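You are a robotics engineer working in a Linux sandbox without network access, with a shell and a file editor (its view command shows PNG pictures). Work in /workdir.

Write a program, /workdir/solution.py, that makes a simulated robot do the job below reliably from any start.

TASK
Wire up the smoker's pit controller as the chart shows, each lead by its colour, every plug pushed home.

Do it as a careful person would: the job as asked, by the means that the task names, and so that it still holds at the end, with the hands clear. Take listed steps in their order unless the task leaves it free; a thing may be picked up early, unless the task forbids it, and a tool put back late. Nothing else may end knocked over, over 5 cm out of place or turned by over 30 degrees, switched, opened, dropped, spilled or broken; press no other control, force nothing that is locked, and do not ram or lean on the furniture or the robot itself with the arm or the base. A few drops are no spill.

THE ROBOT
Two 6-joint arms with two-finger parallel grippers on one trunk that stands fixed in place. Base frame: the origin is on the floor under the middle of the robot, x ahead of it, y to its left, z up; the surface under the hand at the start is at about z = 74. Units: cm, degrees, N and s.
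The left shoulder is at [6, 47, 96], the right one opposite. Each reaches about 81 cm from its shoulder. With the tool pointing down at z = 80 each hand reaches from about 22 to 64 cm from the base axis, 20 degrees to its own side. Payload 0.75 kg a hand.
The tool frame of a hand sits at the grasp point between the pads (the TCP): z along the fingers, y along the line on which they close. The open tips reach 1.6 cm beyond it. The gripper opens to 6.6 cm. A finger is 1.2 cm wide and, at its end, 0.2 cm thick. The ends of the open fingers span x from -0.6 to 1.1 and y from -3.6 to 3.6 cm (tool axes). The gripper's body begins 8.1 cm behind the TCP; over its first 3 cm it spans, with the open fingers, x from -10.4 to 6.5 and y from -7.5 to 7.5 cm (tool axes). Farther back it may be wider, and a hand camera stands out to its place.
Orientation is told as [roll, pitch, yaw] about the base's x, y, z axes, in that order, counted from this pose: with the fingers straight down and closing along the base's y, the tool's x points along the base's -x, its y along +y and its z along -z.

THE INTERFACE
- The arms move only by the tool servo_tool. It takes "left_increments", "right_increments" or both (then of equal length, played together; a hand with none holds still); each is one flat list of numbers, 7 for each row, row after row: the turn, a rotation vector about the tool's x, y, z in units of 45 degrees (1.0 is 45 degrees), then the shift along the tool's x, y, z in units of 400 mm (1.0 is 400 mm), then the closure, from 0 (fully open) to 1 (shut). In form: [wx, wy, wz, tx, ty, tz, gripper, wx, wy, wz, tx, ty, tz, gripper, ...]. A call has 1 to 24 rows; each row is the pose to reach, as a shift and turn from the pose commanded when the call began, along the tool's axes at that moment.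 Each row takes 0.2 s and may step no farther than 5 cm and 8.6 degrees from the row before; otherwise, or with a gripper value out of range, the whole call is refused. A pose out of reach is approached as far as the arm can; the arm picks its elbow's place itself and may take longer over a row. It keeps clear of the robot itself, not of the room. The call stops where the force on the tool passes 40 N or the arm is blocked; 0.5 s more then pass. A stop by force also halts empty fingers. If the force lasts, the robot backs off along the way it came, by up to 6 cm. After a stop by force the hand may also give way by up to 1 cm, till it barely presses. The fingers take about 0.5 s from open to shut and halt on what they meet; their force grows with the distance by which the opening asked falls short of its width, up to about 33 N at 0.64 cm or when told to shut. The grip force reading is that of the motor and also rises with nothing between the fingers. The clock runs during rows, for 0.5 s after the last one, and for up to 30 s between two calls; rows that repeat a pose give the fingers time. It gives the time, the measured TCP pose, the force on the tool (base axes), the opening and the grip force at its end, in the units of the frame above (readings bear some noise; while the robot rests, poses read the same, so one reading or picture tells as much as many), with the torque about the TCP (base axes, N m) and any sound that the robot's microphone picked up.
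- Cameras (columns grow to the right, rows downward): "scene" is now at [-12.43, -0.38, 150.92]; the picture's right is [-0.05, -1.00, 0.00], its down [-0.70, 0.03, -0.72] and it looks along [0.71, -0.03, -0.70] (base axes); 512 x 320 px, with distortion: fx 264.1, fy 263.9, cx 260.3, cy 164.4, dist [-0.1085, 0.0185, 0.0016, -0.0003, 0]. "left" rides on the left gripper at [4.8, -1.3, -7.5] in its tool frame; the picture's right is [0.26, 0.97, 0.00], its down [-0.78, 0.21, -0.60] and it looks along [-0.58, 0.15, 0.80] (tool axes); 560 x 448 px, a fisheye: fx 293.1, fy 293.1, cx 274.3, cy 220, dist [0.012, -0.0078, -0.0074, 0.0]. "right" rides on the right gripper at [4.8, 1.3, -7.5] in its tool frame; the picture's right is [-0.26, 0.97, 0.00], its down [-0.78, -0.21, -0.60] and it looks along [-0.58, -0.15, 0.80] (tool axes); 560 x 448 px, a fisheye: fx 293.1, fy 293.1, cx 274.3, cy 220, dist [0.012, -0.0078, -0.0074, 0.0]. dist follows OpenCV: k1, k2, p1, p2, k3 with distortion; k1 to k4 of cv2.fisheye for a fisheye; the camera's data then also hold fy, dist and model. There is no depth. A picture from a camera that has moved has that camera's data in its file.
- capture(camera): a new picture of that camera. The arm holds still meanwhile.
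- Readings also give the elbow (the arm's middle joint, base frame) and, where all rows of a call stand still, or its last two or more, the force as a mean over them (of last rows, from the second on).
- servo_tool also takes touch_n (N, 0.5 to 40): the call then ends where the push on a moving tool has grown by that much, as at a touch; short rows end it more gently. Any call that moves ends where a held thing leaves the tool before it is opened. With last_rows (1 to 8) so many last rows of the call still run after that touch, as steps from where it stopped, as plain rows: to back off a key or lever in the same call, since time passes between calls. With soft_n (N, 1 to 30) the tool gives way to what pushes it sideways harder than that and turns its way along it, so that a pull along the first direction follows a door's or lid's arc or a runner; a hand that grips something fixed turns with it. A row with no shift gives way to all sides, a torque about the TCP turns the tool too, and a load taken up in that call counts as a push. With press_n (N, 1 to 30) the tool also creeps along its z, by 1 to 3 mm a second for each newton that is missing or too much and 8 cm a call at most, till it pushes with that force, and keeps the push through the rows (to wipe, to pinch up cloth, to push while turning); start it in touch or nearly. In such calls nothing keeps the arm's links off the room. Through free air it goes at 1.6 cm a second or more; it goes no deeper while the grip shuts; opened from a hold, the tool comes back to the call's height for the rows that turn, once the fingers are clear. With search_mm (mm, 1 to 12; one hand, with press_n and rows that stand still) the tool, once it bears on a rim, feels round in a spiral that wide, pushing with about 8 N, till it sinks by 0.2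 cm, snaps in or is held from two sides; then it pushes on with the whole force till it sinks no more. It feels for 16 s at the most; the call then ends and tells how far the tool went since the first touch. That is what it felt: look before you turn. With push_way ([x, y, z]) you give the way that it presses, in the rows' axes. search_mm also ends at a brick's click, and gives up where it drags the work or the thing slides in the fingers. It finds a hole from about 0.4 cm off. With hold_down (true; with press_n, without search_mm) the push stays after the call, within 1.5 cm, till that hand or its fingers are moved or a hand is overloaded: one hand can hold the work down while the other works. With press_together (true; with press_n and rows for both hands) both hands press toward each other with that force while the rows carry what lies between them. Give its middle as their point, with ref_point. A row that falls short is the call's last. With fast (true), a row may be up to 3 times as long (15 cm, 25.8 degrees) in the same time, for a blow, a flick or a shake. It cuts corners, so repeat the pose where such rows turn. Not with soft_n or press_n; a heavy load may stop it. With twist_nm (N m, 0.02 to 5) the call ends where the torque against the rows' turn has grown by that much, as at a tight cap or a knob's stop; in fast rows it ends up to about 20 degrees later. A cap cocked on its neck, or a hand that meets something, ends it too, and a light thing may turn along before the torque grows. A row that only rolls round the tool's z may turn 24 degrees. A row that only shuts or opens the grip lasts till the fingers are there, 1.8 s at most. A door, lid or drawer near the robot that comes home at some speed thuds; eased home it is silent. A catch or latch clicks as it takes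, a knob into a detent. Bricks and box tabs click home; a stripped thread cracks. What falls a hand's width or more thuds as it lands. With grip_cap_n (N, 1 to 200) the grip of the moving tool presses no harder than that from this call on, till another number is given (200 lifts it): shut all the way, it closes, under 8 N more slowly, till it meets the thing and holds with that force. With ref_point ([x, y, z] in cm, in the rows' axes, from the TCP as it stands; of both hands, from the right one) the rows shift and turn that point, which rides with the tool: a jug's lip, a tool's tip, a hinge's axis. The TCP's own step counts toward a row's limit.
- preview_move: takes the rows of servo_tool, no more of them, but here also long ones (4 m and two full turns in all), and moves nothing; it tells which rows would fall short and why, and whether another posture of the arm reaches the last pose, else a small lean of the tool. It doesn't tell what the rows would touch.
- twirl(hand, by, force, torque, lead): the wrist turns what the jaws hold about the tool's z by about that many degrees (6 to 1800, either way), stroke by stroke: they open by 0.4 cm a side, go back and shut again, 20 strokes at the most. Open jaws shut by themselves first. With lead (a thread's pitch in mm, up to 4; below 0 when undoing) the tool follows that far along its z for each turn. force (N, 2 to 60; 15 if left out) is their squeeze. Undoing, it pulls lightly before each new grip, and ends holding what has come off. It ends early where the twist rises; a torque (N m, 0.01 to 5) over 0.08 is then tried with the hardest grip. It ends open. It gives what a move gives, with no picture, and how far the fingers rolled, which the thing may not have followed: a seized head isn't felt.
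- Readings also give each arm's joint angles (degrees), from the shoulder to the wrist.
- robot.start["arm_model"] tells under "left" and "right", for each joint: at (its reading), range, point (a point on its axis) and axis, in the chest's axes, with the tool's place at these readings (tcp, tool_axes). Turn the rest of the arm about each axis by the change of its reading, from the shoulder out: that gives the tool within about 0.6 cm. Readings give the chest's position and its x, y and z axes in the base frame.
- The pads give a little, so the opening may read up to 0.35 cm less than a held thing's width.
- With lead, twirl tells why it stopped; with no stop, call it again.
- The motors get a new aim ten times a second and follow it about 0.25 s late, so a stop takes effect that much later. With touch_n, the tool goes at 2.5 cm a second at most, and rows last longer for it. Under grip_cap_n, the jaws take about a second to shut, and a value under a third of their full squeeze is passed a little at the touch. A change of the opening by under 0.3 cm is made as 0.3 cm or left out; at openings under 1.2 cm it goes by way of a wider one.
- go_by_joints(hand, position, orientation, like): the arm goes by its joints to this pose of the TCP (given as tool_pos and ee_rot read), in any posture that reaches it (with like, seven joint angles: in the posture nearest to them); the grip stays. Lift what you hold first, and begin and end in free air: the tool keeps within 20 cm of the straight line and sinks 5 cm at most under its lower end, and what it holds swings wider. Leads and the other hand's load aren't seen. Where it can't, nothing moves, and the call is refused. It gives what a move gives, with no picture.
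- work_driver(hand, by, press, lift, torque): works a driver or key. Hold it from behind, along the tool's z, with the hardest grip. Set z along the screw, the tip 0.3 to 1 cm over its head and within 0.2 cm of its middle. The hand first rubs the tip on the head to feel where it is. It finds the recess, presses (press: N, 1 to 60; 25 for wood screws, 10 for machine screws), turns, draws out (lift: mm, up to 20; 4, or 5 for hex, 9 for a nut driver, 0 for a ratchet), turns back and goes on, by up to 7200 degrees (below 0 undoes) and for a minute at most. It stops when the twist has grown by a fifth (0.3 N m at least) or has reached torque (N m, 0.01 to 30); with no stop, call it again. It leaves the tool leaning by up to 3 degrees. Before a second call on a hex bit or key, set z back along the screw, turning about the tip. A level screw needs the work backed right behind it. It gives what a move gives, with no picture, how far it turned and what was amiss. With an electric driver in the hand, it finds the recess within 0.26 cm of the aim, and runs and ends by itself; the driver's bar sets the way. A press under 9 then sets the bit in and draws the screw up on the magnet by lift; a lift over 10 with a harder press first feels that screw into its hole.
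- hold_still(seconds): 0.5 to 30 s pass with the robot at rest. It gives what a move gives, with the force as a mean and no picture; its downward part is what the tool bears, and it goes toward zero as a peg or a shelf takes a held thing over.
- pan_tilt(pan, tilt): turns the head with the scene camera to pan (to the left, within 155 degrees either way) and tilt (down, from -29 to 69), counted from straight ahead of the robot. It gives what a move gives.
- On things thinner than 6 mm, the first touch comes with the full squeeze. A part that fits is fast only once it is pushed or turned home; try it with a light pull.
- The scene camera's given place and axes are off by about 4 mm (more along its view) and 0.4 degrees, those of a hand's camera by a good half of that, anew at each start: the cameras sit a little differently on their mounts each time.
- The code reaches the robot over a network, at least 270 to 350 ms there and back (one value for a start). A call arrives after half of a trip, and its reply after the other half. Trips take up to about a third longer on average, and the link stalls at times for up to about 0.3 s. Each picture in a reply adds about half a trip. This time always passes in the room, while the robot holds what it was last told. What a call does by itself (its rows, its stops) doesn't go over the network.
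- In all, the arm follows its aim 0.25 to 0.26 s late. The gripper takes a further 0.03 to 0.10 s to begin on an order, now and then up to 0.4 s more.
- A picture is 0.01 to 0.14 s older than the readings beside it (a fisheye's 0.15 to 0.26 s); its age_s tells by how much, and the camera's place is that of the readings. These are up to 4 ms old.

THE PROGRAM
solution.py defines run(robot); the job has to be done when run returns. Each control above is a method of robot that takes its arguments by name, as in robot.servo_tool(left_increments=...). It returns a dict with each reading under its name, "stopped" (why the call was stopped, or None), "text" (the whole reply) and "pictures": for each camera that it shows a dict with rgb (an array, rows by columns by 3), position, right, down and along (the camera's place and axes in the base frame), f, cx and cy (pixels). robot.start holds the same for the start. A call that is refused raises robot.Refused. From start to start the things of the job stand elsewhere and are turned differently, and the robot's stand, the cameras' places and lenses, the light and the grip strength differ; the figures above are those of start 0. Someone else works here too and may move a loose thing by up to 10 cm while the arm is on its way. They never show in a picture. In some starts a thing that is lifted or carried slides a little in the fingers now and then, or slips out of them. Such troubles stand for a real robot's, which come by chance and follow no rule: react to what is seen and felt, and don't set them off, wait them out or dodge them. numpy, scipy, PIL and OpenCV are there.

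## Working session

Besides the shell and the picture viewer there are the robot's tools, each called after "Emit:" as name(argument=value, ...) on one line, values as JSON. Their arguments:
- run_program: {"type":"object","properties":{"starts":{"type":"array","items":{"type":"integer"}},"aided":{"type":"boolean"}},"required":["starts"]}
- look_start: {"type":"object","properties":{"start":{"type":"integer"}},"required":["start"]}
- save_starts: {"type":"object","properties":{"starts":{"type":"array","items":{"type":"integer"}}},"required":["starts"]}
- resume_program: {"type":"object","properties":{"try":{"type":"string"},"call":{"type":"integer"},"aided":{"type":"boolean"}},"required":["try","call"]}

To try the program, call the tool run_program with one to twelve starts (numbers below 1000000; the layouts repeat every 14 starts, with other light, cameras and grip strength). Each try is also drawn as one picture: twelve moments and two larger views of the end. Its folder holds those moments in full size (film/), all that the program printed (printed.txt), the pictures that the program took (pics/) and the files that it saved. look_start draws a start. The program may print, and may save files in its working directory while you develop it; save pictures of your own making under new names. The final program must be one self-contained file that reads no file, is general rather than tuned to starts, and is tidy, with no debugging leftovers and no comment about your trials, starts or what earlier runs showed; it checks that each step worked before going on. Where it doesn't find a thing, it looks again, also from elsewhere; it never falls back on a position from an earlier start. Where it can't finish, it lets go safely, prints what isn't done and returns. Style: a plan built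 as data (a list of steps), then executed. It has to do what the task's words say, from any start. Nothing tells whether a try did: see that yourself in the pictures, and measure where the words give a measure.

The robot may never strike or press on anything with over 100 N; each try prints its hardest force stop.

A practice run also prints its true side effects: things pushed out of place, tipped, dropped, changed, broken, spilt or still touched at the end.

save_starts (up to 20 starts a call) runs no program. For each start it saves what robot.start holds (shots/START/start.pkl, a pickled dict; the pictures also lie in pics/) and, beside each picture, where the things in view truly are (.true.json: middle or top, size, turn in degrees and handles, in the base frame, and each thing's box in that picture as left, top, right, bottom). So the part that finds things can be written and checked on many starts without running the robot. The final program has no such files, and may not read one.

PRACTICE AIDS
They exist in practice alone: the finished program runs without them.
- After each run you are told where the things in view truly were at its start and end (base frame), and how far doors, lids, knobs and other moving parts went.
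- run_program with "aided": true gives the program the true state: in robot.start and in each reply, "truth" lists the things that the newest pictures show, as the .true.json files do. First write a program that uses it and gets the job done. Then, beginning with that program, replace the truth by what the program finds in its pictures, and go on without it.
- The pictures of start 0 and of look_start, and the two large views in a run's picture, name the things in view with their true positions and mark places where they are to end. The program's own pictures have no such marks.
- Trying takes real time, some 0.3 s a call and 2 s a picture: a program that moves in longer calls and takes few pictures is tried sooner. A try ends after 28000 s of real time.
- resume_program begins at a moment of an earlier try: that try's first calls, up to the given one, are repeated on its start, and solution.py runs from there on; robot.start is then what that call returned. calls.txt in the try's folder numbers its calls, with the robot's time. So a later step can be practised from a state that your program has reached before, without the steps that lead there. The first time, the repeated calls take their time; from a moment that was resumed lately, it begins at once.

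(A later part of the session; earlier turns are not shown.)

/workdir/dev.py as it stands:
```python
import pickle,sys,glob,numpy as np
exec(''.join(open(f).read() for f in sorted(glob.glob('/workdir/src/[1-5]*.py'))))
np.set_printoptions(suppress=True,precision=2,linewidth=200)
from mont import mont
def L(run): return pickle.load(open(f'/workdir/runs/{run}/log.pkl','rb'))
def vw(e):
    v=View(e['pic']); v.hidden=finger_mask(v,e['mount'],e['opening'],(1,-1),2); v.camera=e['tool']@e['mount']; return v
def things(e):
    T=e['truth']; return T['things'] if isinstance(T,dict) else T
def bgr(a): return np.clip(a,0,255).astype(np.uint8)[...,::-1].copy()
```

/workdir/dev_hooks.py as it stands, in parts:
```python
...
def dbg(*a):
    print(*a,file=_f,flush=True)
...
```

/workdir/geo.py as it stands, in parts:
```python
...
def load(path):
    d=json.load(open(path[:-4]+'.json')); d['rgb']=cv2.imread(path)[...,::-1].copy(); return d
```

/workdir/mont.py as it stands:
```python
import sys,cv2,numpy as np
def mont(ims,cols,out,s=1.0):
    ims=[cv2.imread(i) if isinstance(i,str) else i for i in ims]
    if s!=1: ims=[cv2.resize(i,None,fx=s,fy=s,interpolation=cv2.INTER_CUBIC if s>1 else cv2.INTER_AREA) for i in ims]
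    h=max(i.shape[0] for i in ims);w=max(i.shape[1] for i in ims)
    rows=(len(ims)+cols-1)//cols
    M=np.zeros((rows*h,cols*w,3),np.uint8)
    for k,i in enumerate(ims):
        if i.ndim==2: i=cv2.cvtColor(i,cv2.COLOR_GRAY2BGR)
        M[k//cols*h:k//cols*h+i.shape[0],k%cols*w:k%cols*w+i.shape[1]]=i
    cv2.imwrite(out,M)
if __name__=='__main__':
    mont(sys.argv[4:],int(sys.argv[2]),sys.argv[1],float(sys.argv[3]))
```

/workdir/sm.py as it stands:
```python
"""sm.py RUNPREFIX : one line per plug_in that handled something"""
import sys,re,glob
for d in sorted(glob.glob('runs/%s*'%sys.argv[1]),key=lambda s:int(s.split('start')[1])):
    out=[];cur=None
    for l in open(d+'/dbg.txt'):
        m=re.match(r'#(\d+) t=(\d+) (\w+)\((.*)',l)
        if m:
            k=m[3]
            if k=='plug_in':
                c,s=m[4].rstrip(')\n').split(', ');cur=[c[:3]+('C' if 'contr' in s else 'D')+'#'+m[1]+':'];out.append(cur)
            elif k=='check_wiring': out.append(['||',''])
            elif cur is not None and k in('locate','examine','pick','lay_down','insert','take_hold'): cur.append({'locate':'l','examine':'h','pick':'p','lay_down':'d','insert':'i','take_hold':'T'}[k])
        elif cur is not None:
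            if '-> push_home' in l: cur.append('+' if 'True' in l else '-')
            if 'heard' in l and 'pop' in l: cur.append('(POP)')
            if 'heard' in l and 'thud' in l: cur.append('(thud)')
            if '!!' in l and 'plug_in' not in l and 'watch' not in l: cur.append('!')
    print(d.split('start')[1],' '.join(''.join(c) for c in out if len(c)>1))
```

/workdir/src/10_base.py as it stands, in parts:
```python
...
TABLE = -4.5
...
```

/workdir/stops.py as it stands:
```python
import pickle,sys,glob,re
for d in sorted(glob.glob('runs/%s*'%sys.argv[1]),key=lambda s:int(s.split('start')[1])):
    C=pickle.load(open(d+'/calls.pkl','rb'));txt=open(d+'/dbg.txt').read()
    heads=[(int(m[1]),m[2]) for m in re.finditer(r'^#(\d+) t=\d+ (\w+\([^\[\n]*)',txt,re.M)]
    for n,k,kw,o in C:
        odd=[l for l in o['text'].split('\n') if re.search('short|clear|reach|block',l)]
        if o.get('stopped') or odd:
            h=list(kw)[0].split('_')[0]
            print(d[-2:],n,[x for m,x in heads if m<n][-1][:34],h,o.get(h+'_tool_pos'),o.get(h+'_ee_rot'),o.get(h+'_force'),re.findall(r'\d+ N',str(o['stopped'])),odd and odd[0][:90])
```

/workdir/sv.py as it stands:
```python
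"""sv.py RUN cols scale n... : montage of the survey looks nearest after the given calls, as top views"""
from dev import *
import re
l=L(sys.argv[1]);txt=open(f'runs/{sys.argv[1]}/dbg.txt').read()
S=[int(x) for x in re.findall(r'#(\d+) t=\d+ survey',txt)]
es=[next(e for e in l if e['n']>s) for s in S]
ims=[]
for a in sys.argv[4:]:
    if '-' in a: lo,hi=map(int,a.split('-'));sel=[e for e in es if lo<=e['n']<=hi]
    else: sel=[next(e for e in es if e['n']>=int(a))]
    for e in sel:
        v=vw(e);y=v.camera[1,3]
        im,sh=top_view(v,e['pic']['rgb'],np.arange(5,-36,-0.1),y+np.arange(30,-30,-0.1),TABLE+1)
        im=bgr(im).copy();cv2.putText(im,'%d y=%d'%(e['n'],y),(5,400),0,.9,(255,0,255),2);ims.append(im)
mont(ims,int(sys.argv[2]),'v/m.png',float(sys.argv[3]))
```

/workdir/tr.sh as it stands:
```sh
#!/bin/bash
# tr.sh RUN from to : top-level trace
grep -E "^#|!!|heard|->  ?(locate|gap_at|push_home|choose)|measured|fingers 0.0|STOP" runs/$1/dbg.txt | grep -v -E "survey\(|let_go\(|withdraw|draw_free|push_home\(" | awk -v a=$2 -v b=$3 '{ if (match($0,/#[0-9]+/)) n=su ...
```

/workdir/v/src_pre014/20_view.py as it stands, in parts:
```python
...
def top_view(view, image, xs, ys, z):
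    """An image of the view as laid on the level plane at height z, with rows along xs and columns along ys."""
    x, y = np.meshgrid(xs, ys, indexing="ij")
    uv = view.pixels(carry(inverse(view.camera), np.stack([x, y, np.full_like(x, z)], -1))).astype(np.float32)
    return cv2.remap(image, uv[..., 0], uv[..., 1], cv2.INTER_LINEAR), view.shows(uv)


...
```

```bash
cd /workdir && cp -r src v/src_014 && python3 sm.py 014; python3 stops.py 014 | head -70
```

```text
28 bluD#33:lhpi+ bluC#75:lhpi+ redD#116:lhpdhp(POP)i+ redC#180:lhpi+ greD#219:lhpi+ greC#261:lhpi+ yelC#301:lhpi+ yelD#339:lhpi+ blaC#377:lhpd!! blaD#409:lhpi+ || bluD#462:lhpdhp(POP)i+ blaC#537:lhpdhpi+ redC#614:lhpdhpi+ redD#680:lhpd(thud)!lhpd!lhp!lhp!lhpd!lhp!lhpd!lhp!lhh bluC#879:T-(POP)i+ redD#929:lhhhhpd!!(thud) redD#1000:lhhplhp(POP)d(POP)lhpdhlhpi+
29 bluD#33:lhpi+ bluC#71:lhpi+ redD#109:lhpi+ redC#147:lhpi+ greD#184:lhpdhpi+ greC#246:lhpdhpi+ yelC#303:lhpi+ yelD#342:lhpi+ blaC#380:lhpi+ blaD#418:lhpi+ ||
30 bluD#33:lhpi---!dlhpi+ bluC#163:lhpi+ redD#201:lhpi+ redC#238:lhpi+ greD#274:lhpdhpi+ greC#337:lhpdhpi+ yelC#397:lhp!lhpdhpi+ yelD#481:lhpi+ blaC#519:lhpi+ blaD#558:lhpi+ ||
31 bluD#33:lhpi+ bluC#76:lhpi+ redD#124:lhpi+ redC#166:lhpi+ greD#207:lhpdhpi+ greC#270:lhpi+ yelC#309:lhpi-------!dlhpdhpi+ yelD#533:lhpi+ blaC#570:lhpi--!dlhp!lhpdhpi+ blaD#745:lhpi+ ||
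32 bluD#33:lhpi+ bluC#75:lhpi+ redC#127:lhpdhpdhpi+ redD#214:lhpi+ greD#252:lhpdhpi+ greC#317:lhpdhpi-------!dlhpi+ yelD#542:lhpi+ yelC#595:lhp(thud)l! blaC#634:lhpi+ blaD#672:lhpi+ || yelC#719:lhp!l!
33 bluD#33:lhpi+ bluC#74:lhpi-!T-i!lhhpi+ redD#189:lhpdhpi+ redC#257:lhpi+ greD#297:lhp(thud)!lhpdhpi+ greC#398:lhpi+ yelC#437:lhpi+ yelD#474:lhpi+ blaC#512:lhpi+ blaD#554:lhpi+ ||
34 bluD#33:lhpi---!dlhpi+ bluC#168:lhpi+ redD#206:lhpi+ redC#243:lhpi+ greD#280:lhpdhpi+ greC#350:lhpdhpi+ yelC#407:lhpi+ yelD#447:lhpi+ blaC#485:lhpi+ blaD#535:lhpi+ ||
35 bluD#33:lhpi+ bluC#76:lhpi+ redD#115:lhpi+ redC#155:lhpi+ greD#192:lhpdhpdhpi+ greC#287:lhpi+ yelC#324:lhpi+ yelD#361:lhpi+ blaC#399:lhplhpdhpi+ blaD#476:lhpi+ ||
36 bluD#33:lhpi+ bluC#75:lhpi+ redD#117:lhpdhpi+ redC#180:lhpi+ greD#218:lhpdhpi+ greC#280:lhpdhpi+ yelC#338:lhpdhpi+ yelD#401:lhpi+ blaC#442:lhpi+ blaD#493:lhpi+ ||
37 bluD#33:lhpi+ bluC#75:lhpi+ redD#126:lhpi+ redC#168:lhpi+ greD#209:lhpdhpi+ greC#272:lhpdhpi+ yelC#330:lhpi+ yelD#368:lhpi+ blaC#406:lhpi+ blaD#448:lhpi+ ||
39 bluD#33:lhpi+ bluC#83:lhpi+ redD#138:lhpi+ redC#188:lhpi+ greD#239:lhpi--!T+ greC#323:lhpdhpi+ yelC#381:lhpi!dlhpi+ yelD#458:lhpi+ blaC#500:lhpi+ blaD#538:lhpi+ ||
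41 bluD#33:lhpi+ bluC#77:lhpi+ redD#123:lhpi+ redC#163:lhpi+ greD#200:lhpdhpi+ greC#264:lhpi+ yelC#303:lhpi+ yelD#340:lhpi+ blaC#379:lhpdhpi+ blaD#438:lhp!lhpdhp!lhpdhpi+ ||
28 406 draw_free(left, black) left [43.24, 13.52, 91.5] [-1.7, -43.2, 75.9] [0.8, 3.4, -3.8] ['40 N'] []
28 407 lay_down(left, black,  left [42.64, 14.91, 90.6] [4.3, -47.1, 70.2] [-3.7, 9.2, -5.3] ['40 N'] []
28 409 let_go(left) left [42.25, 11.99, 93.96] [4.2, -47.1, 71.4] [2.5, -3.9, 2.8] [] left hand out of reach, approached as far as the arm can: row 4 (row 4: joint 5 at its end
28 714 lay_down(left, red,  left [37.84, 11.1, 93.82] [2.9, -16.2, -87.8] [-1.1, -0.1, -0.2] [] []
28 733 lay_down(left, red,  left [38.31, 9.4, 92.05] [4.8, -16.5, -70.3] [0.1, 0.3, -8.8] ['40 N'] []
28 795 lay_down(left, red,  left [40.26, 3.71, 87.47] [-4.5, -0.5, -167.3] [-3.2, 8.0, -4.0] ['40 N'] []
28 835 lay_down(left, red,  left [38.72, 3.25, 87.82] [-1.5, 2.9, -118.6] [-6.4, 11.7, -6.0] ['40 N'] []
28 892 push_home(right, blue) right [51.99, -2.9, 80.12] [-3.4, -36.2, 5.2] [-2.6, -1.0, 3.3] ['40 N'] []
28 975 pick(left, red,  left [39.09, 6.93, 89.9] [1.3, 0.1, -61.6] [-3.5, 7.4, -6.4] ['40 N'] []
28 976 lay_down(left, red,  left [38.96, 6.76, 90.65] [4.6, 0.5, -57.0] [-6.6, 10.8, -6.2] ['40 N'] []
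28 1034 pick(left, red,  left [38.13, 17.16, 92.62] [-24.0, 3.7, 64.0] [1.8, -2.6, 1.2] [] []
28 1061 pick(left, red,  left [36.32, 9.87, 91.44] [-16.5, 3.3, -154.2] [-8.1, 12.9, -5.8] ['40 N'] []
29 337 push_home(left, yellow) left [52.37, 0.41, 79.42] [-1.4, -40.4, 1.8] [0.0, -1.6, 0.3] ['40 N'] []
30 86 push_home(right, blue) right [48.21, -37.11, 81.13] [-3.8, -23.9, 6.7] [-3.7, 0.1, 4.0] ['40 N'] []
30 104 push_home(right, blue) right [48.35, -37.19, 81.28] [-5.4, -31.4, 7.4] [-3.4, 1.1, 4.0] ['44 N'] []
31 360 push_home(left, yellow) left [52.7, 4.83, 79.27] [-5.2, -15.5, 0.5] [2.6, -2.0, -0.9] ['40 N'] []
31 361 push_home(left, yellow) left [53.17, 4.86, 79.45] [-5.9, -16.2, 1.3] [5.3, -5.0, -0.3] ['40 N'] []
31 378 push_home(left, yellow) left [53.11, 5.54, 79.06] [-3.0, -22.3, 1.5] [6.3, -6.3, 0.4] ['40 N'] []
31 379 push_home(left, yellow) left [53.11, 5.5, 79.1] [-3.3, -22.4, 1.7] [5.3, -7.8, 0.7] ['40 N'] []
31 380 push_home(left, yellow) left [53.12, 5.45, 79.08] [-3.4, -22.4, 1.7] [5.0, -6.7, 0.5] ['40 N'] []
31 397 push_home(left, yellow) left [53.15, 5.86, 78.94] [-3.5, -21.3, 1.2] [7.6, -9.7, 1.3] ['40 N'] []
31 398 push_home(left, yellow) left [53.16, 5.82, 78.95] [-3.9, -21.1, 1.6] [5.3, -6.9, 1.1] ['40 N'] []
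31 399 push_home(left, yellow) left [53.18, 5.76, 78.97] [-4.2, -21.0, 1.9] [5.5, -6.5, 0.7] ['40 N'] []
31 416 push_home(left, yellow) left [53.18, 5.73, 78.86] [-3.5, -20.7, 1.4] [6.1, -6.8, 0.9] ['40 N'] []
31 417 push_home(left, yellow) left [53.19, 5.68, 78.88] [-3.7, -20.6, 1.6] [1.6, -1.9, 0.2] ['40 N'] []
31 434 push_home(left, yellow) left [53.09, 5.86, 78.86] [-2.6, -22.9, 1.0] [5.7, -5.2, 1.2] ['40 N'] []
31 436 push_home(left, yellow) left [53.14, 5.82, 78.94] [-3.7, -22.3, 2.1] [5.1, -7.3, 0.2] ['40 N'] []
31 437 push_home(left, yellow) left [53.15, 5.78, 78.93] [-3.9, -22.2, 2.3] [4.6, -4.9, -1.6] ['40 N'] []
31 454 push_home(left, yellow) left [53.15, 5.61, 78.97] [-3.7, -21.3, 2.0] [6.9, -8.9, -0.9] ['40 N'] []
31 455 push_home(left, yellow) left [53.16, 5.57, 78.97] [-4.0, -21.1, 2.2] [6.5, -8.2, 0.2] ['40 N'] []
31 456 push_home(left, yellow) left [53.17, 5.54, 78.96] [-4.1, -21.1, 2.3] [6.3, -6.7, 0.2] ['40 N'] []
31 463 let_go(left) left [38.46, 32.68, 75.63] [-0.9, -24.3, 20.7] [-1.1, -0.8, 3.0] ['40 N'] []
31 615 push_home(right, black) right [52.85, -4.7, 80.62] [-1.3, -19.9, 0.4] [-8.8, -9.7, -0.6] ['40 N'] []
31 616 push_home(right, black) right [53.11, -4.7, 80.81] [-1.1, -20.2, 0.3] [-10.5, -13.4, -2.9] ['40 N'] []
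31 617 push_home(right, black) right [53.2, -4.72, 80.91] [-1.0, -20.2, 0.3] [-11.0, -12.0, -3.2] ['40 N'] []
31 618 push_home(right, black) right [53.38, -4.71, 80.92] [-1.0, -20.7, 0.5] [-14.1, -15.3, -2.6] ['40 N'] []
31 634 push_home(right, black) right [53.49, -4.66, 80.59] [-1.6, -18.6, 0.8] [-11.8, -12.5, -0.7] ['40 N'] []
31 635 push_home(right, black) right [53.49, -4.65, 80.59] [-1.8, -18.5, 0.8] [-15.7, -17.3, -1.7] ['40 N'] []
31 636 push_home(right, black) right [53.49, -4.65, 80.59] [-1.8, -18.5, 0.8] [-17.2, -18.9, -1.3] ['40 N'] []
31 637 push_home(right, black) right [53.49, -4.65, 80.59] [-1.9, -18.6, 0.9] [-17.8, -21.0, -2.4] ['40 N'] []
32 372 push_home(right, green) right [51.13, 0.78, 80.52] [1.9, -43.3, 0.0] [6.2, 11.1, 1.1] ['40 N'] []
32 392 push_home(right, green) right [50.91, 0.83, 80.6] [2.6, -44.9, -1.6] [7.1, 15.1, 1.1] ['40 N'] []
32 410 push_home(right, green) right [51.1, 0.84, 80.5] [2.5, -47.6, -1.7] [5.5, 11.8, 0.7] ['40 N'] []
32 430 push_home(right, green) right [51.16, 0.83, 80.5] [2.0, -49.8, -0.2] [4.3, 9.0, 0.7] ['40 N'] []
32 448 push_home(right, green) right [51.34, 0.82, 80.52] [0.9, -49.4, 1.2] [4.6, 12.3, 0.8] ['40 N'] []
32 467 push_home(right, green) right [51.35, 0.77, 80.57] [2.6, -49.4, 0.3] [4.5, 10.1, 0.6] ['40 N'] []
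32 486 push_home(right, green) right [51.37, 0.86, 80.56] [1.2, -52.5, 0.3] [5.4, 9.9, -1.0] ['40 N'] []
32 613 pick(left, yellow,  left [39.42, 25.48, 94.61] [0.0, -34.5, 15.7] [0.5, -0.4, 0.6] [] []
33 109 push_home(right, blue) right [52.31, -4.56, 80.66] [-0.1, -35.3, 0.7] [-8.3, -12.0, -1.7] ['40 N'] []
33 110 push_home(right, blue) right [53.28, -5.08, 80.87] [0.6, -36.5, -0.3] [-1.8, -2.6, 1.6] ['40 N'] []
33 129 push_home(right, blue) right [53.22, -5.3, 80.72] [-1.3, -33.3, -1.1] [-11.0, -12.2, 0.2] ['40 N'] []
33 131 push_home(right, blue) right [53.23, -5.24, 80.73] [-0.8, -33.3, -1.6] [-10.5, -13.6, 0.0] ['40 N'] []
33 132 push_home(right, blue) right [53.25, -5.16, 80.81] [-0.8, -33.4, -1.3] [-12.7, -13.8, 1.1] ['40 N'] []
33 324 draw_free(left, green) left [40.6, -4.89, 90.67] [2.2, -38.8, 4.5] [3.1, -8.6, 1.9] [] []
34 72 push_home(right, blue) right [52.41, -35.93, 80.42] [-5.1, -29.1, 8.5] [-2.3, -0.7, 2.9] ['40 N'] []
34 91 push_home(right, blue) right [53.09, -35.8, 80.7] [-6.2, -33.0, 9.2] [-3.3, 0.7, 3.9] ['40 N'] []
37 325 push_home(left, green) left [51.63, -0.66, 80.0] [-1.2, -43.5, 1.1] [9.5, -10.0, -1.9] ['40 N'] []
39 299 push_home(left, green) left [51.48, 15.66, 81.17] [-1.9, -44.9, -2.1] [0.1, 1.2, -1.9] [] []
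```

```bash
cd /workdir && W=170 ./tr.sh 014_start28 110 180; echo; W=170 ./tr.sh 014_start28 377 412; python3 - <<'EOF'
import pickle,numpy as np
C=pickle.load(open('/workdir/runs/014_start28/calls.pkl','rb'))
for n,k,kw,o in C:
    if n in (404,405,406,407,408,409,732,733,794,795,974,975,976,1060,1061):
        print(n,k,len(kw.get('left_increments',[]))//7,o['left_tool_pos'],o['left_ee_rot'],o['left_joint angles'],o['left_force'],o['left_elbow'],o['stopped'])
EOF
```

```text
 #111 ['heard: snap']
 -> push_home True
#114 t=235 gap_at(right, blue, DAMPER, [-0.45 0. 1.99] [180. 34.4 180. ])
 -> gap_at -0.02
#116 t=236 plug_in(red, battery OUT)
#116 t=236 locate(red, battery OUT, [])
 -> locate [-7.65 -2.25] [72.]
 -> choose [right [-7.76 -2.59 -2.23] [-180. 26. -108.] hold0.0 [-14.5 -1.] [40.]]
#119 t=246 examine(right, red, [-7.65 -2.25] [72.], [-7.76 -2.59 -2.23] [-180. 26. -108.])
 measured red 116/130 [-7.73 -2.31] [75.2] true [46.3, 2.7, 74.6] 75 tilt 0 mine [46.8, 2.4, 74.7]
 -> choose [right [-7.82 -2.66 -2.23] [-180. 26. -104.8] hold0.0 [-14.5 -1.] [40.]]
#125 t=260 pick(right, red, [-7.73 -2.31] [75.2], [-7.82 -2.66 -2.23] [-180. 26. -104.8], hold0.0)
 #133 fingers 0.0 -> 1.20 q [ 49. 58. 57. 11. 42. -36.]
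#134 t=276 lay_down(right, red, [-14.5 -1.] [40.], [-0.36 -0. 1.62] [-180. 26. -180.])
 -> choose [left [-14.67 -1.15 -2.24] [ 180. 22. -140.] hold0.0 None]
#140 t=291 examine(left, red, [-14.5 -1.] [40.], [-14.67 -1.15 -2.24] [ 180. 22. -140.])
 measured red 120/125 [-15.42 -0.07 -3.35] [-35. 13.3 41.9] true [38.6, 4.9, 75.2] 51 tilt 13 mine [38.9, 4.8, 75.1]
 -> choose [left [-15.65 0.38 -1.81] [-162.3 7.7 -131.4] hold0.0 None]
#145 t=304 pick(left, red, [-15.42 -0.07 -3.35] [-18. 13.3 41.9], [-15.65 0.38 -1.81] [-162.3 7.7 -131.4], hold0.0)
 #155 fingers 0.0 -> 1.20 q [ 57. 42. 88. -21. 37. 117.]
 #158 ['heard: pop']
#161 t=347 insert(left, red, battery OUT)
 #175 ['heard: snap']
 -> push_home True
#178 t=379 gap_at(left, red, battery OUT, [-0.17 0. 1.58] [180. 22. 180.])
 -> gap_at 0.08
#180 t=381 plug_in(red, POWER)
#180 t=381 locate(red, POWER, [])
 -> locate [-15.15 15.36] [-168.]
 -> choose [left [-14.67 15.47 -2.24] [180. 30. 12.] hold0.0 None]

#377 t=791 plug_in(black, FAN)
#377 t=791 locate(black, FAN, [])
 -> locate [-11.25 10.56] [84.]
 -> choose [left [-11.33 9.82 -2.28] [-180. 38. -96.] hold0.0 None]
#391 t=822 examine(left, black, [-11.25 10.56] [84.], [-11.33 9.82 -2.28] [-180. 38. -96.])
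 measured black 52/115 [-11.48 10.12] [-4.3 2.5 78.5] true [42.6, 15.1, 74.6] 79 tilt 0 mine [42.8, 15.0, 74.5]
 -> choose [left [-11.75 9.36 -2.28] [-174.5 39.4 -97.8] hold0.0 None]
#396 t=832 pick(left, black, [-11.48 10.12] [-4.3 2.5 78.5], [-11.75 9.36 -2.28] [-174.5 39.4 -97.8], hold0.0)
 #404 fingers 0.0 -> 1.20 q [ 54. 61. 57. -32. 89. 141.]
 #406 ['stopped in row 11 (left hand): the force on the tool passed its limit at 40 N (the readings are from after the stop); the commanded pose is now the measured one']
#406 t=853 put_away(left, black, [-11.48 10.12] [78.5], [..])
#406 t=853 lay_down(left, black, [-16. 23.] [40.], [-0.88 -0. 1.75] [180. 41.9 180. ])
 #407 ['stopped in row 4 (left hand): the force on the tool passed its limit at 40 N (the readings are from after the stop); the commanded pose is now the measured one']
 !! lay_down: the left arm was stopped: stopped in row 4 (left hand): the force on the tool passed its limit at 40 N (the readings are from after the stop); the commanded
 !! put_away: the left arm was stopped: stopped in row 4 (left hand): the force on the tool passed its limit at 40 N (the readings are from after the stop); the commanded
 !! plug_in: the left arm was stopped: stopped in row 4 (left hand): the force on the tool passed its limit at 40 N (the readings are from after the stop); the commanded 
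#409 t=859 plug_in(black, blower FAN)
#409 t=859 locate(black, blower FAN, [])
 -> locate [ -7.8 -23.05] [-84.]
 -> choose [right [ -7.85 -22.56 -2.24] [-180. 30. 96.] hold0.0 None]
404 servo_tool 3 [42.81, 14.43, 76.6] [-5.8, -40.5, 80.9] [53.9, 60.5, 0.0, 57.0, -32.0, 89.4, 140.8] [-10.2, 12.7, 7.4] [23.1, 23.51, 105.6] None
405 servo_tool 6 [42.46, 12.98, 79.98] [-5.1, -40.7, 80.6] [55.0, 59.6, 0.0, 51.9, -31.3, 95.6, 138.2] [-0.1, 2.1, -7.7] [22.61, 23.32, 106.09] None
406 servo_tool 24 [43.24, 13.52, 91.5] [-1.7, -43.2, 75.9] [54.4, 52.6, 0.0, 43.9, -35.0, 109.5, 125.4] [0.8, 3.4, -3.8] [22.0, 24.68, 109.5] stopped in row 11 (left hand): the force on the tool passed its limit at 40 N (the readings are from after the stop); the commanded pose is now the measured one
407 servo_tool 21 [42.64, 14.91, 90.6] [4.3, -47.1, 70.2] [54.5, 52.5, 0.0, 47.8, -36.5, 110.3, 123.0] [-3.7, 9.2, -5.3] [21.91, 24.7, 109.6] stopped in row 4 (left hand): the force on the tool passed its limit at 40 N (the readings are from after the stop); the commanded pose is now the measured one
408 servo_tool 3 [43.0, 15.04, 90.92] [3.5, -46.6, 71.5] [53.9, 52.5, 0.0, 46.9, -36.4, 110.6, 123.1] [-3.3, 7.1, -0.8] [22.11, 24.81, 109.49] None
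409 servo_tool 7 [42.25, 11.99, 93.96] [4.2, -47.1, 71.4] [56.2, 63.8, 0.0, 19.2, -41.0, 125.7, 113.5] [2.5, -3.9, 2.8] [22.4, 22.4, 103.89] None
732 servo_tool 6 [39.14, 6.5, 80.5] [1.5, -25.0, -48.5] [51.8, 32.5, 0.0, 98.0, -6.8, 24.8, 9.2] [-1.4, 1.9, -7.1] [19.08, 30.41, 118.11] None
733 servo_tool 24 [38.31, 9.4, 92.05] [4.8, -16.5, -70.3] [48.7, 19.9, 0.0, 91.7, 1.9, 51.4, -21.9] [0.1, 0.3, -8.8] [16.41, 35.1, 122.19] stopped in row 13 (left hand): the force on the tool passed its limit at 40 N (the readings are from after the stop); the commanded pose is now the measured one
794 servo_tool 6 [41.47, 2.74, 80.6] [-0.7, -2.0, 150.6] [51.3, 56.4, 0.0, 47.2, 0.0, 78.5, -158.2] [-12.9, 16.1, 1.2] [23.68, 24.89, 107.58] None
795 servo_tool 24 [40.26, 3.71, 87.47] [-4.5, -0.5, -167.3] [52.2, 50.1, 0.0, 46.1, -1.5, 87.9, -115.1] [-3.2, 8.0, -4.0] [22.49, 25.81, 110.71] stopped in row 14 (left hand): the force on the tool passed its limit at 40 N (the readings are from after the stop); the commanded pose is now the measured one
974 servo_tool 6 [37.52, 4.77, 81.22] [0.5, -3.9, -66.2] [53.1, 41.8, 0.0, 74.5, 0.5, 59.8, -13.4] [10.1, -13.8, -5.0] [20.71, 27.5, 114.41] None
975 servo_tool 24 [39.09, 6.93, 89.9] [1.3, 0.1, -61.6] [51.0, 36.6, 0.0, 66.2, -1.4, 77.0, -10.4] [-3.5, 7.4, -6.4] [20.3, 29.4, 116.51] stopped in row 10 (left hand): the force on the tool passed its limit at 40 N (the readings are from after the stop); the commanded pose is now the measured one
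976 servo_tool 20 [38.96, 6.76, 90.65] [4.6, 0.5, -57.0] [52.5, 36.6, 0.0, 64.9, -4.7, 78.7, -3.7] [-6.6, 10.8, -6.2] [19.79, 29.01, 116.5] stopped in row 6 (left hand): the force on the tool passed its limit at 40 N (the readings are from after the stop); the commanded pose is now the measured one
1060 servo_tool 6 [35.69, 6.57, 80.33] [-19.1, -4.5, -175.3] [55.9, 54.9, 0.0, 53.0, -5.5, 90.9, -119.3] [-1.0, 0.8, -6.8] [21.72, 23.81, 108.4] None
1061 servo_tool 24 [36.32, 9.87, 91.44] [-16.5, 3.3, -154.2] [53.3, 39.4, 0.0, 60.0, -6.2, 96.2, -100.3] [-8.1, 12.9, -5.8] [20.1, 28.01, 115.4] stopped in row 13 (left hand): the force on the tool passed its limit at 40 N (the readings are from after the stop); the commanded pose is now the measured one
```

```bash
cd /workdir && python3 sv.py 014_start28 4 0.62 33 75 116 180 219 261 301 377 383 409 462 537
```

```text
(no output)
```

View /workdir/v/m.png

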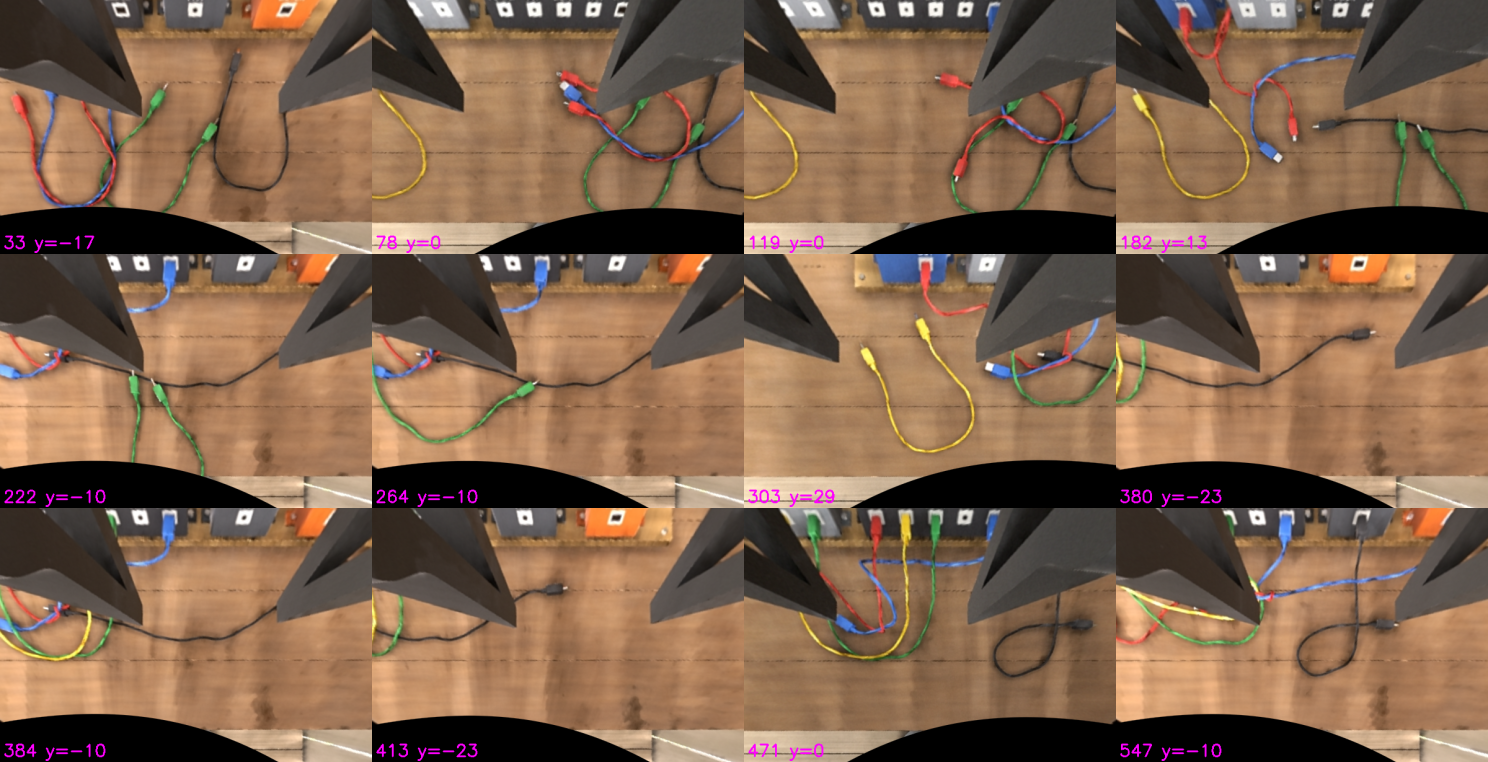

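```bash
cd /workdir && cat > zoom.py <<'EOF'
"""zoom.py cols RUN:n:x:y ... : enlarged top views round (x,y) from the look at/after call n"""
from dev import *
import os
ims=[];cache={};R=float(os.environ.get('RAD',13))
for a in sys.argv[2:]:
    r,n,x,y=a.split(':');r=os.environ.get('R','014')+'_start'+r
    l=cache.get(r) or L(r);cache[r]=l
    e=next(e for e in l if e['n']>=int(n));v=vw(e);st=R/250
    im,_=top_view(v,e['pic']['rgb'],float(x)+np.arange(R,-R,-st),float(y)+np.arange(R,-R,-st),TABLE+.5)
    im=bgr(im);cv2.putText(im,a.split(':')[0]+':%d'%e['n'],(5,18),0,.6,(255,0,255),2);ims.append(im)
mont(ims,int(sys.argv[1]),'v/m.png',1)
EOF
grep -E "survey|look" runs/014_start28/dbg.txt | head -24 | cut -c1-80; python3 zoom.py 3 28:17:-17:1 28:78:-14:-5 28:119:-14:-5 28:141:-14:-3 28:182:-12:16 28:222:-12:3
```

```text
  #8 look left  jump [-1.4   1.3  -0.16  1.61  0.84  1.22]
  #10 look left  jump [-0.   -0.55  0.05  1.49 -0.01 -0.4 ]
  #12 look left  jump [-0.04 -0.02  0.02  0.06  0.24  0.04]
  #14 look left  jump [ 0.03  0.02 -0.04  0.01 -0.05  0.13]
#14 t=26 survey(36)
  #16 look left  jump [-0.03  0.08 -0.08 -0.13 -0.01 -0.25]
#16 t=29 survey(14)
  #18 look left  jump [-0.08  0.01 -0.1   0.21 -0.17  0.1 ]
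  #23 look right  jump [-0.36  1.35 -0.3  -3.23  2.5   4.02]
  #25 look right  jump [-0.45  0.05 -0.04  1.11  0.25  0.01]
  #27 look right  jump [ 0.09 -0.01  0.01  0.01  0.28 -0.08]
  #29 look right  jump [ 0.1  -0.03  0.02 -0.    0.12 -0.14]
#29 t=55 survey(-36)
  #31 look right  jump [-0.04 -0.18  0.05  0.43  0.11  0.34]
#31 t=59 survey(-14)
  #33 look right  jump [-0.04  0.09 -0.12 -0.52 -0.18  0.02]
#33 t=63 survey(7)
  #36 look left  jump [ 0.    0.   -0.04  0.05 -0.11 -0.02]
#36 t=72 survey(-7)
  #39 look right  jump [-0.02 -0.05 -0.05 -0.06  0.03  0.19]
  #41 look right  jump [ 0.04 -0.09  0.05  0.14  0.05 -0.22]
  #43 look right  jump [ 0.03 -0.12 -0.07  0.17  0.01  0.2 ]
  #45 look right  jump [ 0.02 -0.05  0.03 -0.09 -0.12 -0.04]
  #58 look right  jump [ 0.18 -0.08  0.13  0.3   0.21 -0.23]
```

View /workdir/v/m.png

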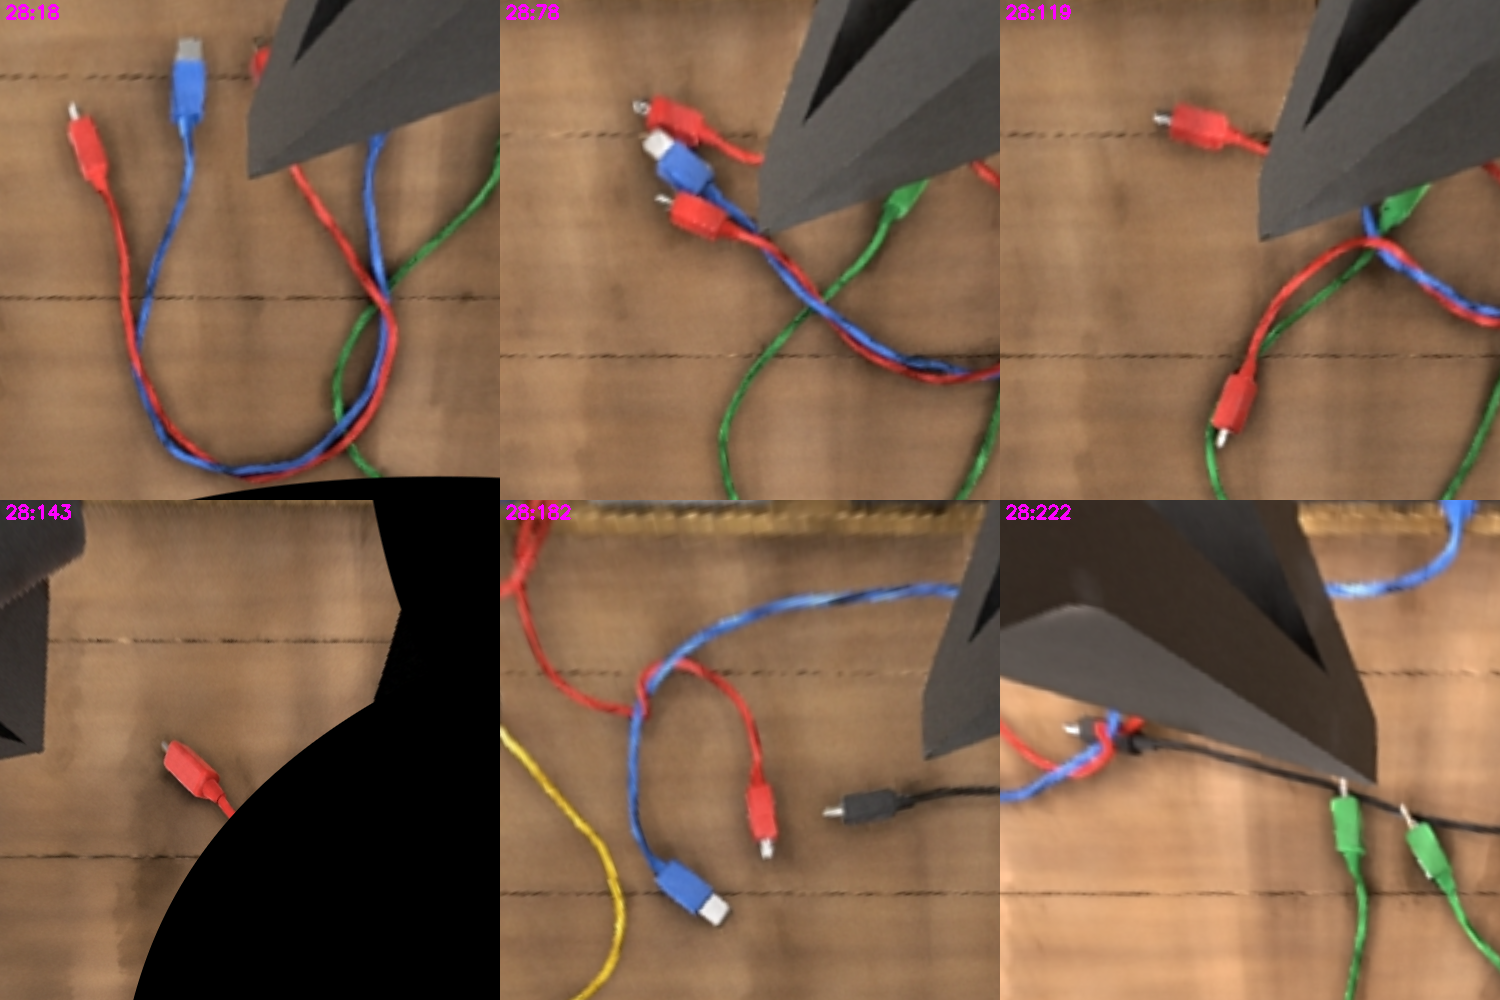

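```bash
cd /workdir && W=150 ./tr.sh 014_start32 116 216 | grep -v -E "fingers|examine|pick\(" ; echo ...; W=150 ./tr.sh 014_start32 540 640| grep -v -E "fingers|examine|pick\("; python3 sv.py 014_start32 4 0.62 14 16 127 214 252 317 542 595 615 634 719 745
```

```text
 #122 ['heard: snap']
 -> push_home True
#125 t=259 gap_at(right, blue, DAMPER, [-0.55 -0. 1.53] [180. 30.1 180. ])
 -> gap_at -0.05
#127 t=260 plug_in(red, POWER)
#127 t=260 locate(red, POWER, [])
 -> locate [-9.3 -1.61] [72.]
 -> choose [right [-9.41 -1.95 -2.23] [-180. 26. -108.] hold0.0 [-16. -1.] [20.]]
 measured red 125/127 [-9.37 -1.62] [71.3] true [44.6, -1.7, 74.6] 72 tilt 0 mine [44.5, -2.0, 74.6]
 -> choose [right [-9.49 -1.96 -2.23] [-180. 26. -108.7] hold0.0 [-16. -1.] [20.]]
#150 t=307 lay_down(right, red, [-16. -1.] [20.], [-0.36 0. 1.62] [180. 26. 180.])
 -> choose [left [-16.46 -1.17 -2.24] [-180. 30. -160.] hold0.0 None]
 measured red 103/135 [-16.66 0.77] [68.2] true [37.4, 0.7, 74.6] 68 tilt 0 mine [37.6, 0.4, 74.6]
 -> choose [left [-16.51 1.15 -2.39] [-180. 2. -111.8] hold0.0 [-14.5 5.] [40.]]
#171 t=358 lay_down(left, red, [-14.5 5.] [40.], [0.4 0. 1.46] [-180. 2. -180.])
 -> choose [left [-14.87 4.69 -2.24] [-180. 30. -140.] hold0.0 None]
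 measured red 123/123 [-14.34 5.15] [46.5] true [39.7, 5.1, 74.6] 47 tilt 0 mine [40.0, 4.8, 74.6]
 -> choose [left [-14.59 4.89 -2.23] [-180. 26. -133.5] hold0.0 None]
#195 t=414 insert(left, red, POWER)
 #209 ['heard: snap']
 -> push_home True
#212 t=445 gap_at(left, red, POWER, [-0.31 0. 1.75] [180. 25.9 180. ])
 -> gap_at 0.01
#214 t=446 plug_in(red, battery OUT)
#214 t=446 locate(red, battery OUT, [])
 -> locate [-11.4 16.33] [36.]
 -> choose [left [-11.8 16.04 -2.24] [-180. 30. -144.] hold0.0 None]
 measured red 123/123 [-11.62 16.23 -3.57] [33.5 1.5 34.6] true [42.5, 16.2, 74.9] -145 tilt 0 mine [42.7, 15.9, 74.9]
 -> choose [left [-11.71 15.57 -2.03] [ 159.7 26.9 -155.4] hold0.0 None]
...
#540 t=1130 gap_at(right, green, MEAT, [-1.07 0. 1.3 ] [180. 41.5 180. ])
 -> gap_at 0.17
#542 t=1131 plug_in(yellow, hub PIT)
#542 t=1131 locate(yellow, hub PIT, [])
 -> locate [-10.35 37.68] [-12.]
 -> choose [left [-10.32 37.67 -2.27] [-180. 14. 168.] hold0.0 None]
 measured yellow 127/132 [-10.39 37.69] [-19.6] true [43.9, 37.6, 74.6] -20 tilt 0 mine [43.9, 37.3, 74.5]
 -> choose [left [-10.36 37.68 -2.27] [180. 14. 160.4] hold0.0 None]
#575 t=1203 insert(left, yellow, hub PIT)
 #590 ['heard: snap']
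 -> push_home True
#593 t=1238 gap_at(left, yellow, hub PIT, [0.15 0. 1.54] [-180. 14.1 -180. ])
 -> gap_at 0.04
#595 t=1239 plug_in(yellow, PIT)
#595 t=1239 locate(yellow, PIT, [])
 -> locate [-12.9 28.43] [12.]
 -> choose [left [-13.5 28.3 -2.25] [ 180. 34. -168.] hold0.0 None]
 measured yellow 81/116 [-12.92 28.35] [13.6] true [41.3, 28.4, 74.6] 15 tilt 0 mine [41.4, 28.0, 74.5]
 -> choose [left [-13.52 28.21 -2.25] [ 180. 34. -166.4] hold0.0 None]
 #613 ['heard: thud', 'stopped in row 9 (left hand): the held thing left the tool; the commanded pose is now the measured one']
#613 t=1275 put_away(left, yellow, [-12.92 28.35] [13.6], [..])
#615 t=1279 gap_at(left, yellow, PIT, [-0.46 -0. 1.94] [-180. 34.4 -180. ])
#621 t=1288 locate(yellow, PIT, [])
 !! locate: no loose yellow plug is to be seen
 !! plug_in: no loose yellow plug is to be seen
#634 t=1315 plug_in(black, FAN)
#634 t=1315 locate(black, FAN, [])
 -> locate [-14.25 -28.3] [0.]
 -> choose [right [-14.74 -28.3 -2.24] [180. 30. 180.] hold0.0 None]
 measured black 110/120 [-14.23 -28.42] [-9.8] true [39.8, -28.4, 74.6] -9 tilt 0 mine [39.4, -28.8, 74.6]
 -> choose [right [-14.71 -28.33 -2.24] [180. 30. 170.2] hold0.0 None]
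```

View /workdir/v/m.png

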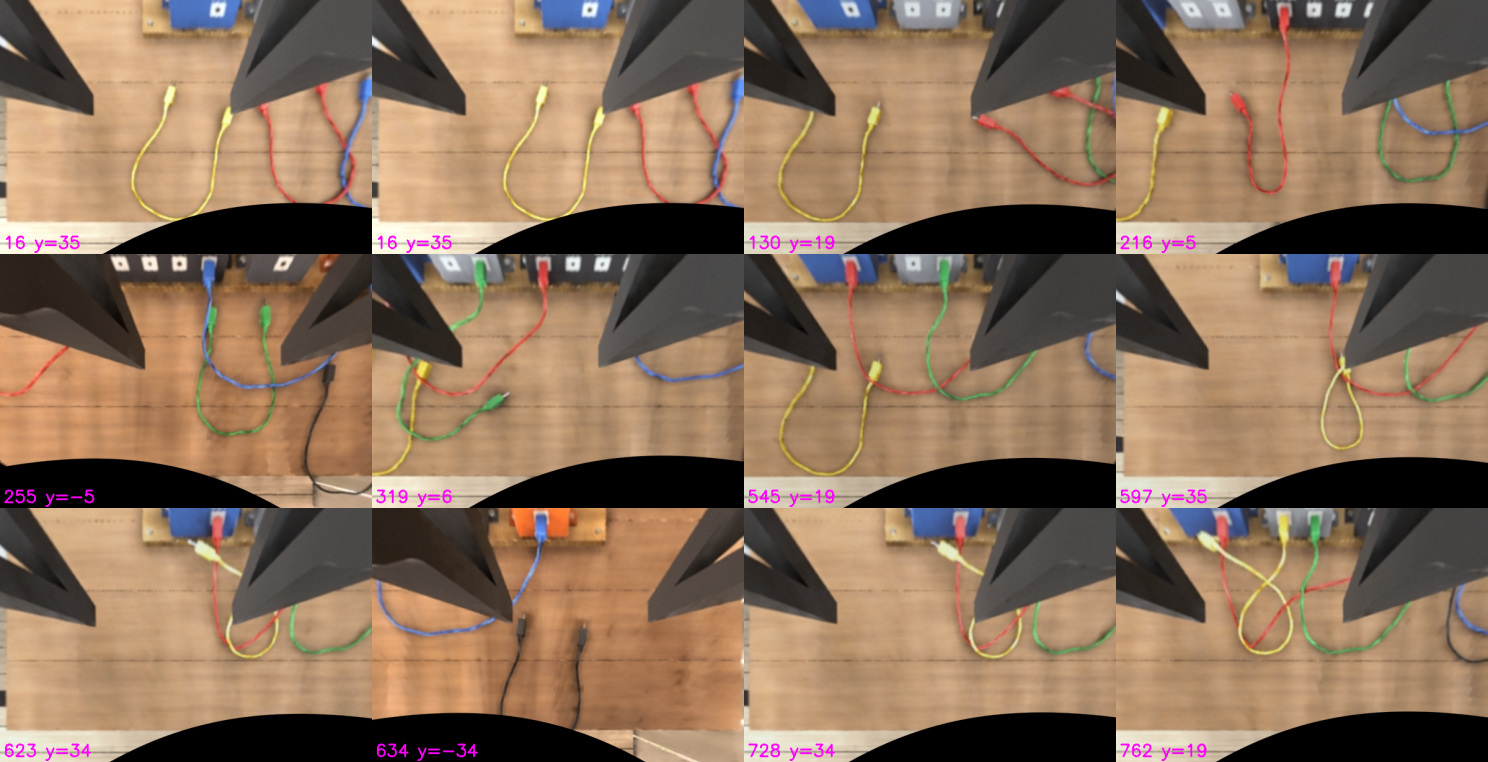

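```bash
cd /workdir && cat > full.sh <<'EOF'
#!/bin/bash
awk -v a=$2 -v b=$3 '{ if (match($0,/#[0-9]+/)) n=substr($0,RSTART+1,RLENGTH-1)+0; if (n>=a && n<=b) print }' runs/$1/dbg.txt | sed -E 's/controller //; s/ +/ /g; s/\[ /[/g; s/ T \[[^]]*\]//; s/ trim .*//' | cut -c1-${W:-170}
EOF
chmod +x full.sh; grep -c "left the tool" runs/013*/dbg.txt | tr '\n' ' '; ./full.sh 014_start34 39 76;
```

```text
runs/013_start28/dbg.txt:1 runs/013_start29/dbg.txt:0 runs/013_start30/dbg.txt:0 runs/013_start31/dbg.txt:0 runs/013_start32/dbg.txt:0 runs/013_start33/dbg.txt:0 runs/013_start34/dbg.txt:0 runs/013_start35/dbg.txt:0 runs/013_start36/dbg.txt:0 runs/013_start37/dbg.txt:0 runs/013_start38/dbg.txt:0 runs/013_start41/dbg.txt:0  #41 look right jump [0.25 -0.06 0.13 0.03 0.2 -0.17]
 #43 look right jump [-0.02 0.05 -0.02 0.11 0.02 0.17]
 measured blue 124/140 [-7.22 -3.68 -3.85] [0. 0. 16.1] true [47.0, -8.7, 74.6] 16 tilt 0 mine [46.8, -8.6, 74.5]
 -> examine [-7.22 -3.68 -3.85] [0. 0. 16.1]
 -> choose [right [-7.56 -3.78 -2.23] [180. 26. -163.9] hold0.0 None]
#43 t=85 pick(right, blue, [-7.22 -3.68 -3.85] [0. 0. 16.1], [-7.56 -3.78 -2.23] [180. 26. -163.9], hold0.0)
 #45 look right jump [0.02 0.02 0.04 -0.01 -0. 0.04]
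 fit blue [0.06 0. -0.01 -0.2 0.28 -0.33] 67/67 [-7.16 -3.66 -3.86] [-0.2 0.3 15.8] true [47.0, -8.7, 74.6] 16 tilt 0 mine [46.9, -8.6, 74.6]
 #46 creep err [0.13 -0.11 0.04] F [-6.7 -7.6 3.7]
 #47 creep err [0.14 -0.14 0.06] F [-6.6 -8.1 3.5]
 #48 fingers 2.7 -> 2.69 F [-2.1 -3.6 3.9] q [50. 44. 85. -32. 33. 52.]
 #49 creep err [0.09 -0.1 -0.08] F [-8.7 -9.6 5.2]
 #50 creep err [0.11 0.04 0.29] F [-4.2 -5.6 3.9]
 #51 fingers 0.0 -> 1.48 F [-6.4 -6.9 5. ] q [50. 45. 84. -33. 33. 53.]
#52 t=100 draw_free(right, blue)
#55 t=111 insert(right, blue, damper MOTOR)
 #57 creep err [-0.04 0.15 0.02] F [-9.6 -3. 2.5]
 #58 look right jump [0.16 -0.27 0.09 0.32 0.29 -0.07]
 fit blue [0.09 -0.04 0.05 0.03 1.9 -0.58] 66/67 [-5.26 -32.25 -0.07] [0.2 2.1 -0.5] true [48.9, -37.2, 78.5] 0 tilt 0 mine [48.7, -37.2, 78.4]
 fit blue [0.06 -0.04 0.08 -0.03 2.38 -0.69] 66/67 [-5.3 -32.24 -0.04] [0.1 2.5 -0.6] true [48.9, -37.2, 78.5] 0 tilt 0 mine [48.6, -37.2, 78.4]
 #59 creep err [0.13 0.06 0.07] F [-3.8 -1.3 5.3]
 #60 creep err [-0.12 -0.02 -0.14] F [-9.6 -1.9 3.4]
 #61 look right jump [0.02 -0.03 0.03 0. 0.09 -0.02]
 fit blue [0.08 -0.04 0.05 -0.19 1.58 -0.51] 69/69 [-4.09 -32.13 -0.16] [-0.3 -0.1 0.1] true [50.0, -37.1, 78.4] 1 tilt -2 mine [49.9, -37.0, 78.3]
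 fit blue [0.03 -0.03 0.09 -0.27 2.22 -0.53] 67/68 [-4.13 -32.12 -0.12] [-0.3 0.6 0.1] true [50.0, -37.1, 78.4] 1 tilt -2 mine [49.8, -37.0, 78.3]
 #62 creep err [-0.06 0.06 -0.05] F [-10.1 -3.1 2.8]
 #63 creep err [0.01 -0.13 -0.09] F [-9.3 -3.9 4.1]
 #64 creep err [0.01 -0.05 -0.02] F [-9.2 -3.8 3.1]
 #65 creep err [-0.08 -0.1 -0.02] F [-10.2 -3.2 3.3]
 #66 creep err [-0.04 0.07 0.03] F [-10.8 -3.9 2.5]
#66 t=126 push_home(right, blue)
 #67 lean 8 F [-11.2 -1.4 1.1] tip [0.49 0.02 0.09] 
 #68 lean 14 F [-11.7 0.5 0.7] tip [0.85 0. 0.13] 
 #69 lean 19 F [-23. -1.4 3.6] tip [1. 0.02 0.17] 
 #70 lean 24 F [-27.1 -0.3 6.3] tip [1.15 -0.01 0.17] 
 #71 lean 29 F [-36.7 -2.8 2. ] tip [1.31 0.01 0.21] 
 #72 ['stopped in row 3 (right hand): the force on the tool passed its limit at 40 N (the readings are from after the stop); the commanded pose is now the measured one']
 #72 lean 36 F [-2.3 -0.7 2.9] tip [1.38 -0.01 0.22] STOP
 #73 lean -2 F [2.1 1.6 1.7] tip [1.37 -0. 0.23] 
 -> push_home False
#73 t=146 withdraw(right, blue)
 #76 creep err [0.21 0.06 0.43] F [-9.6 -3.1 2.2]
```

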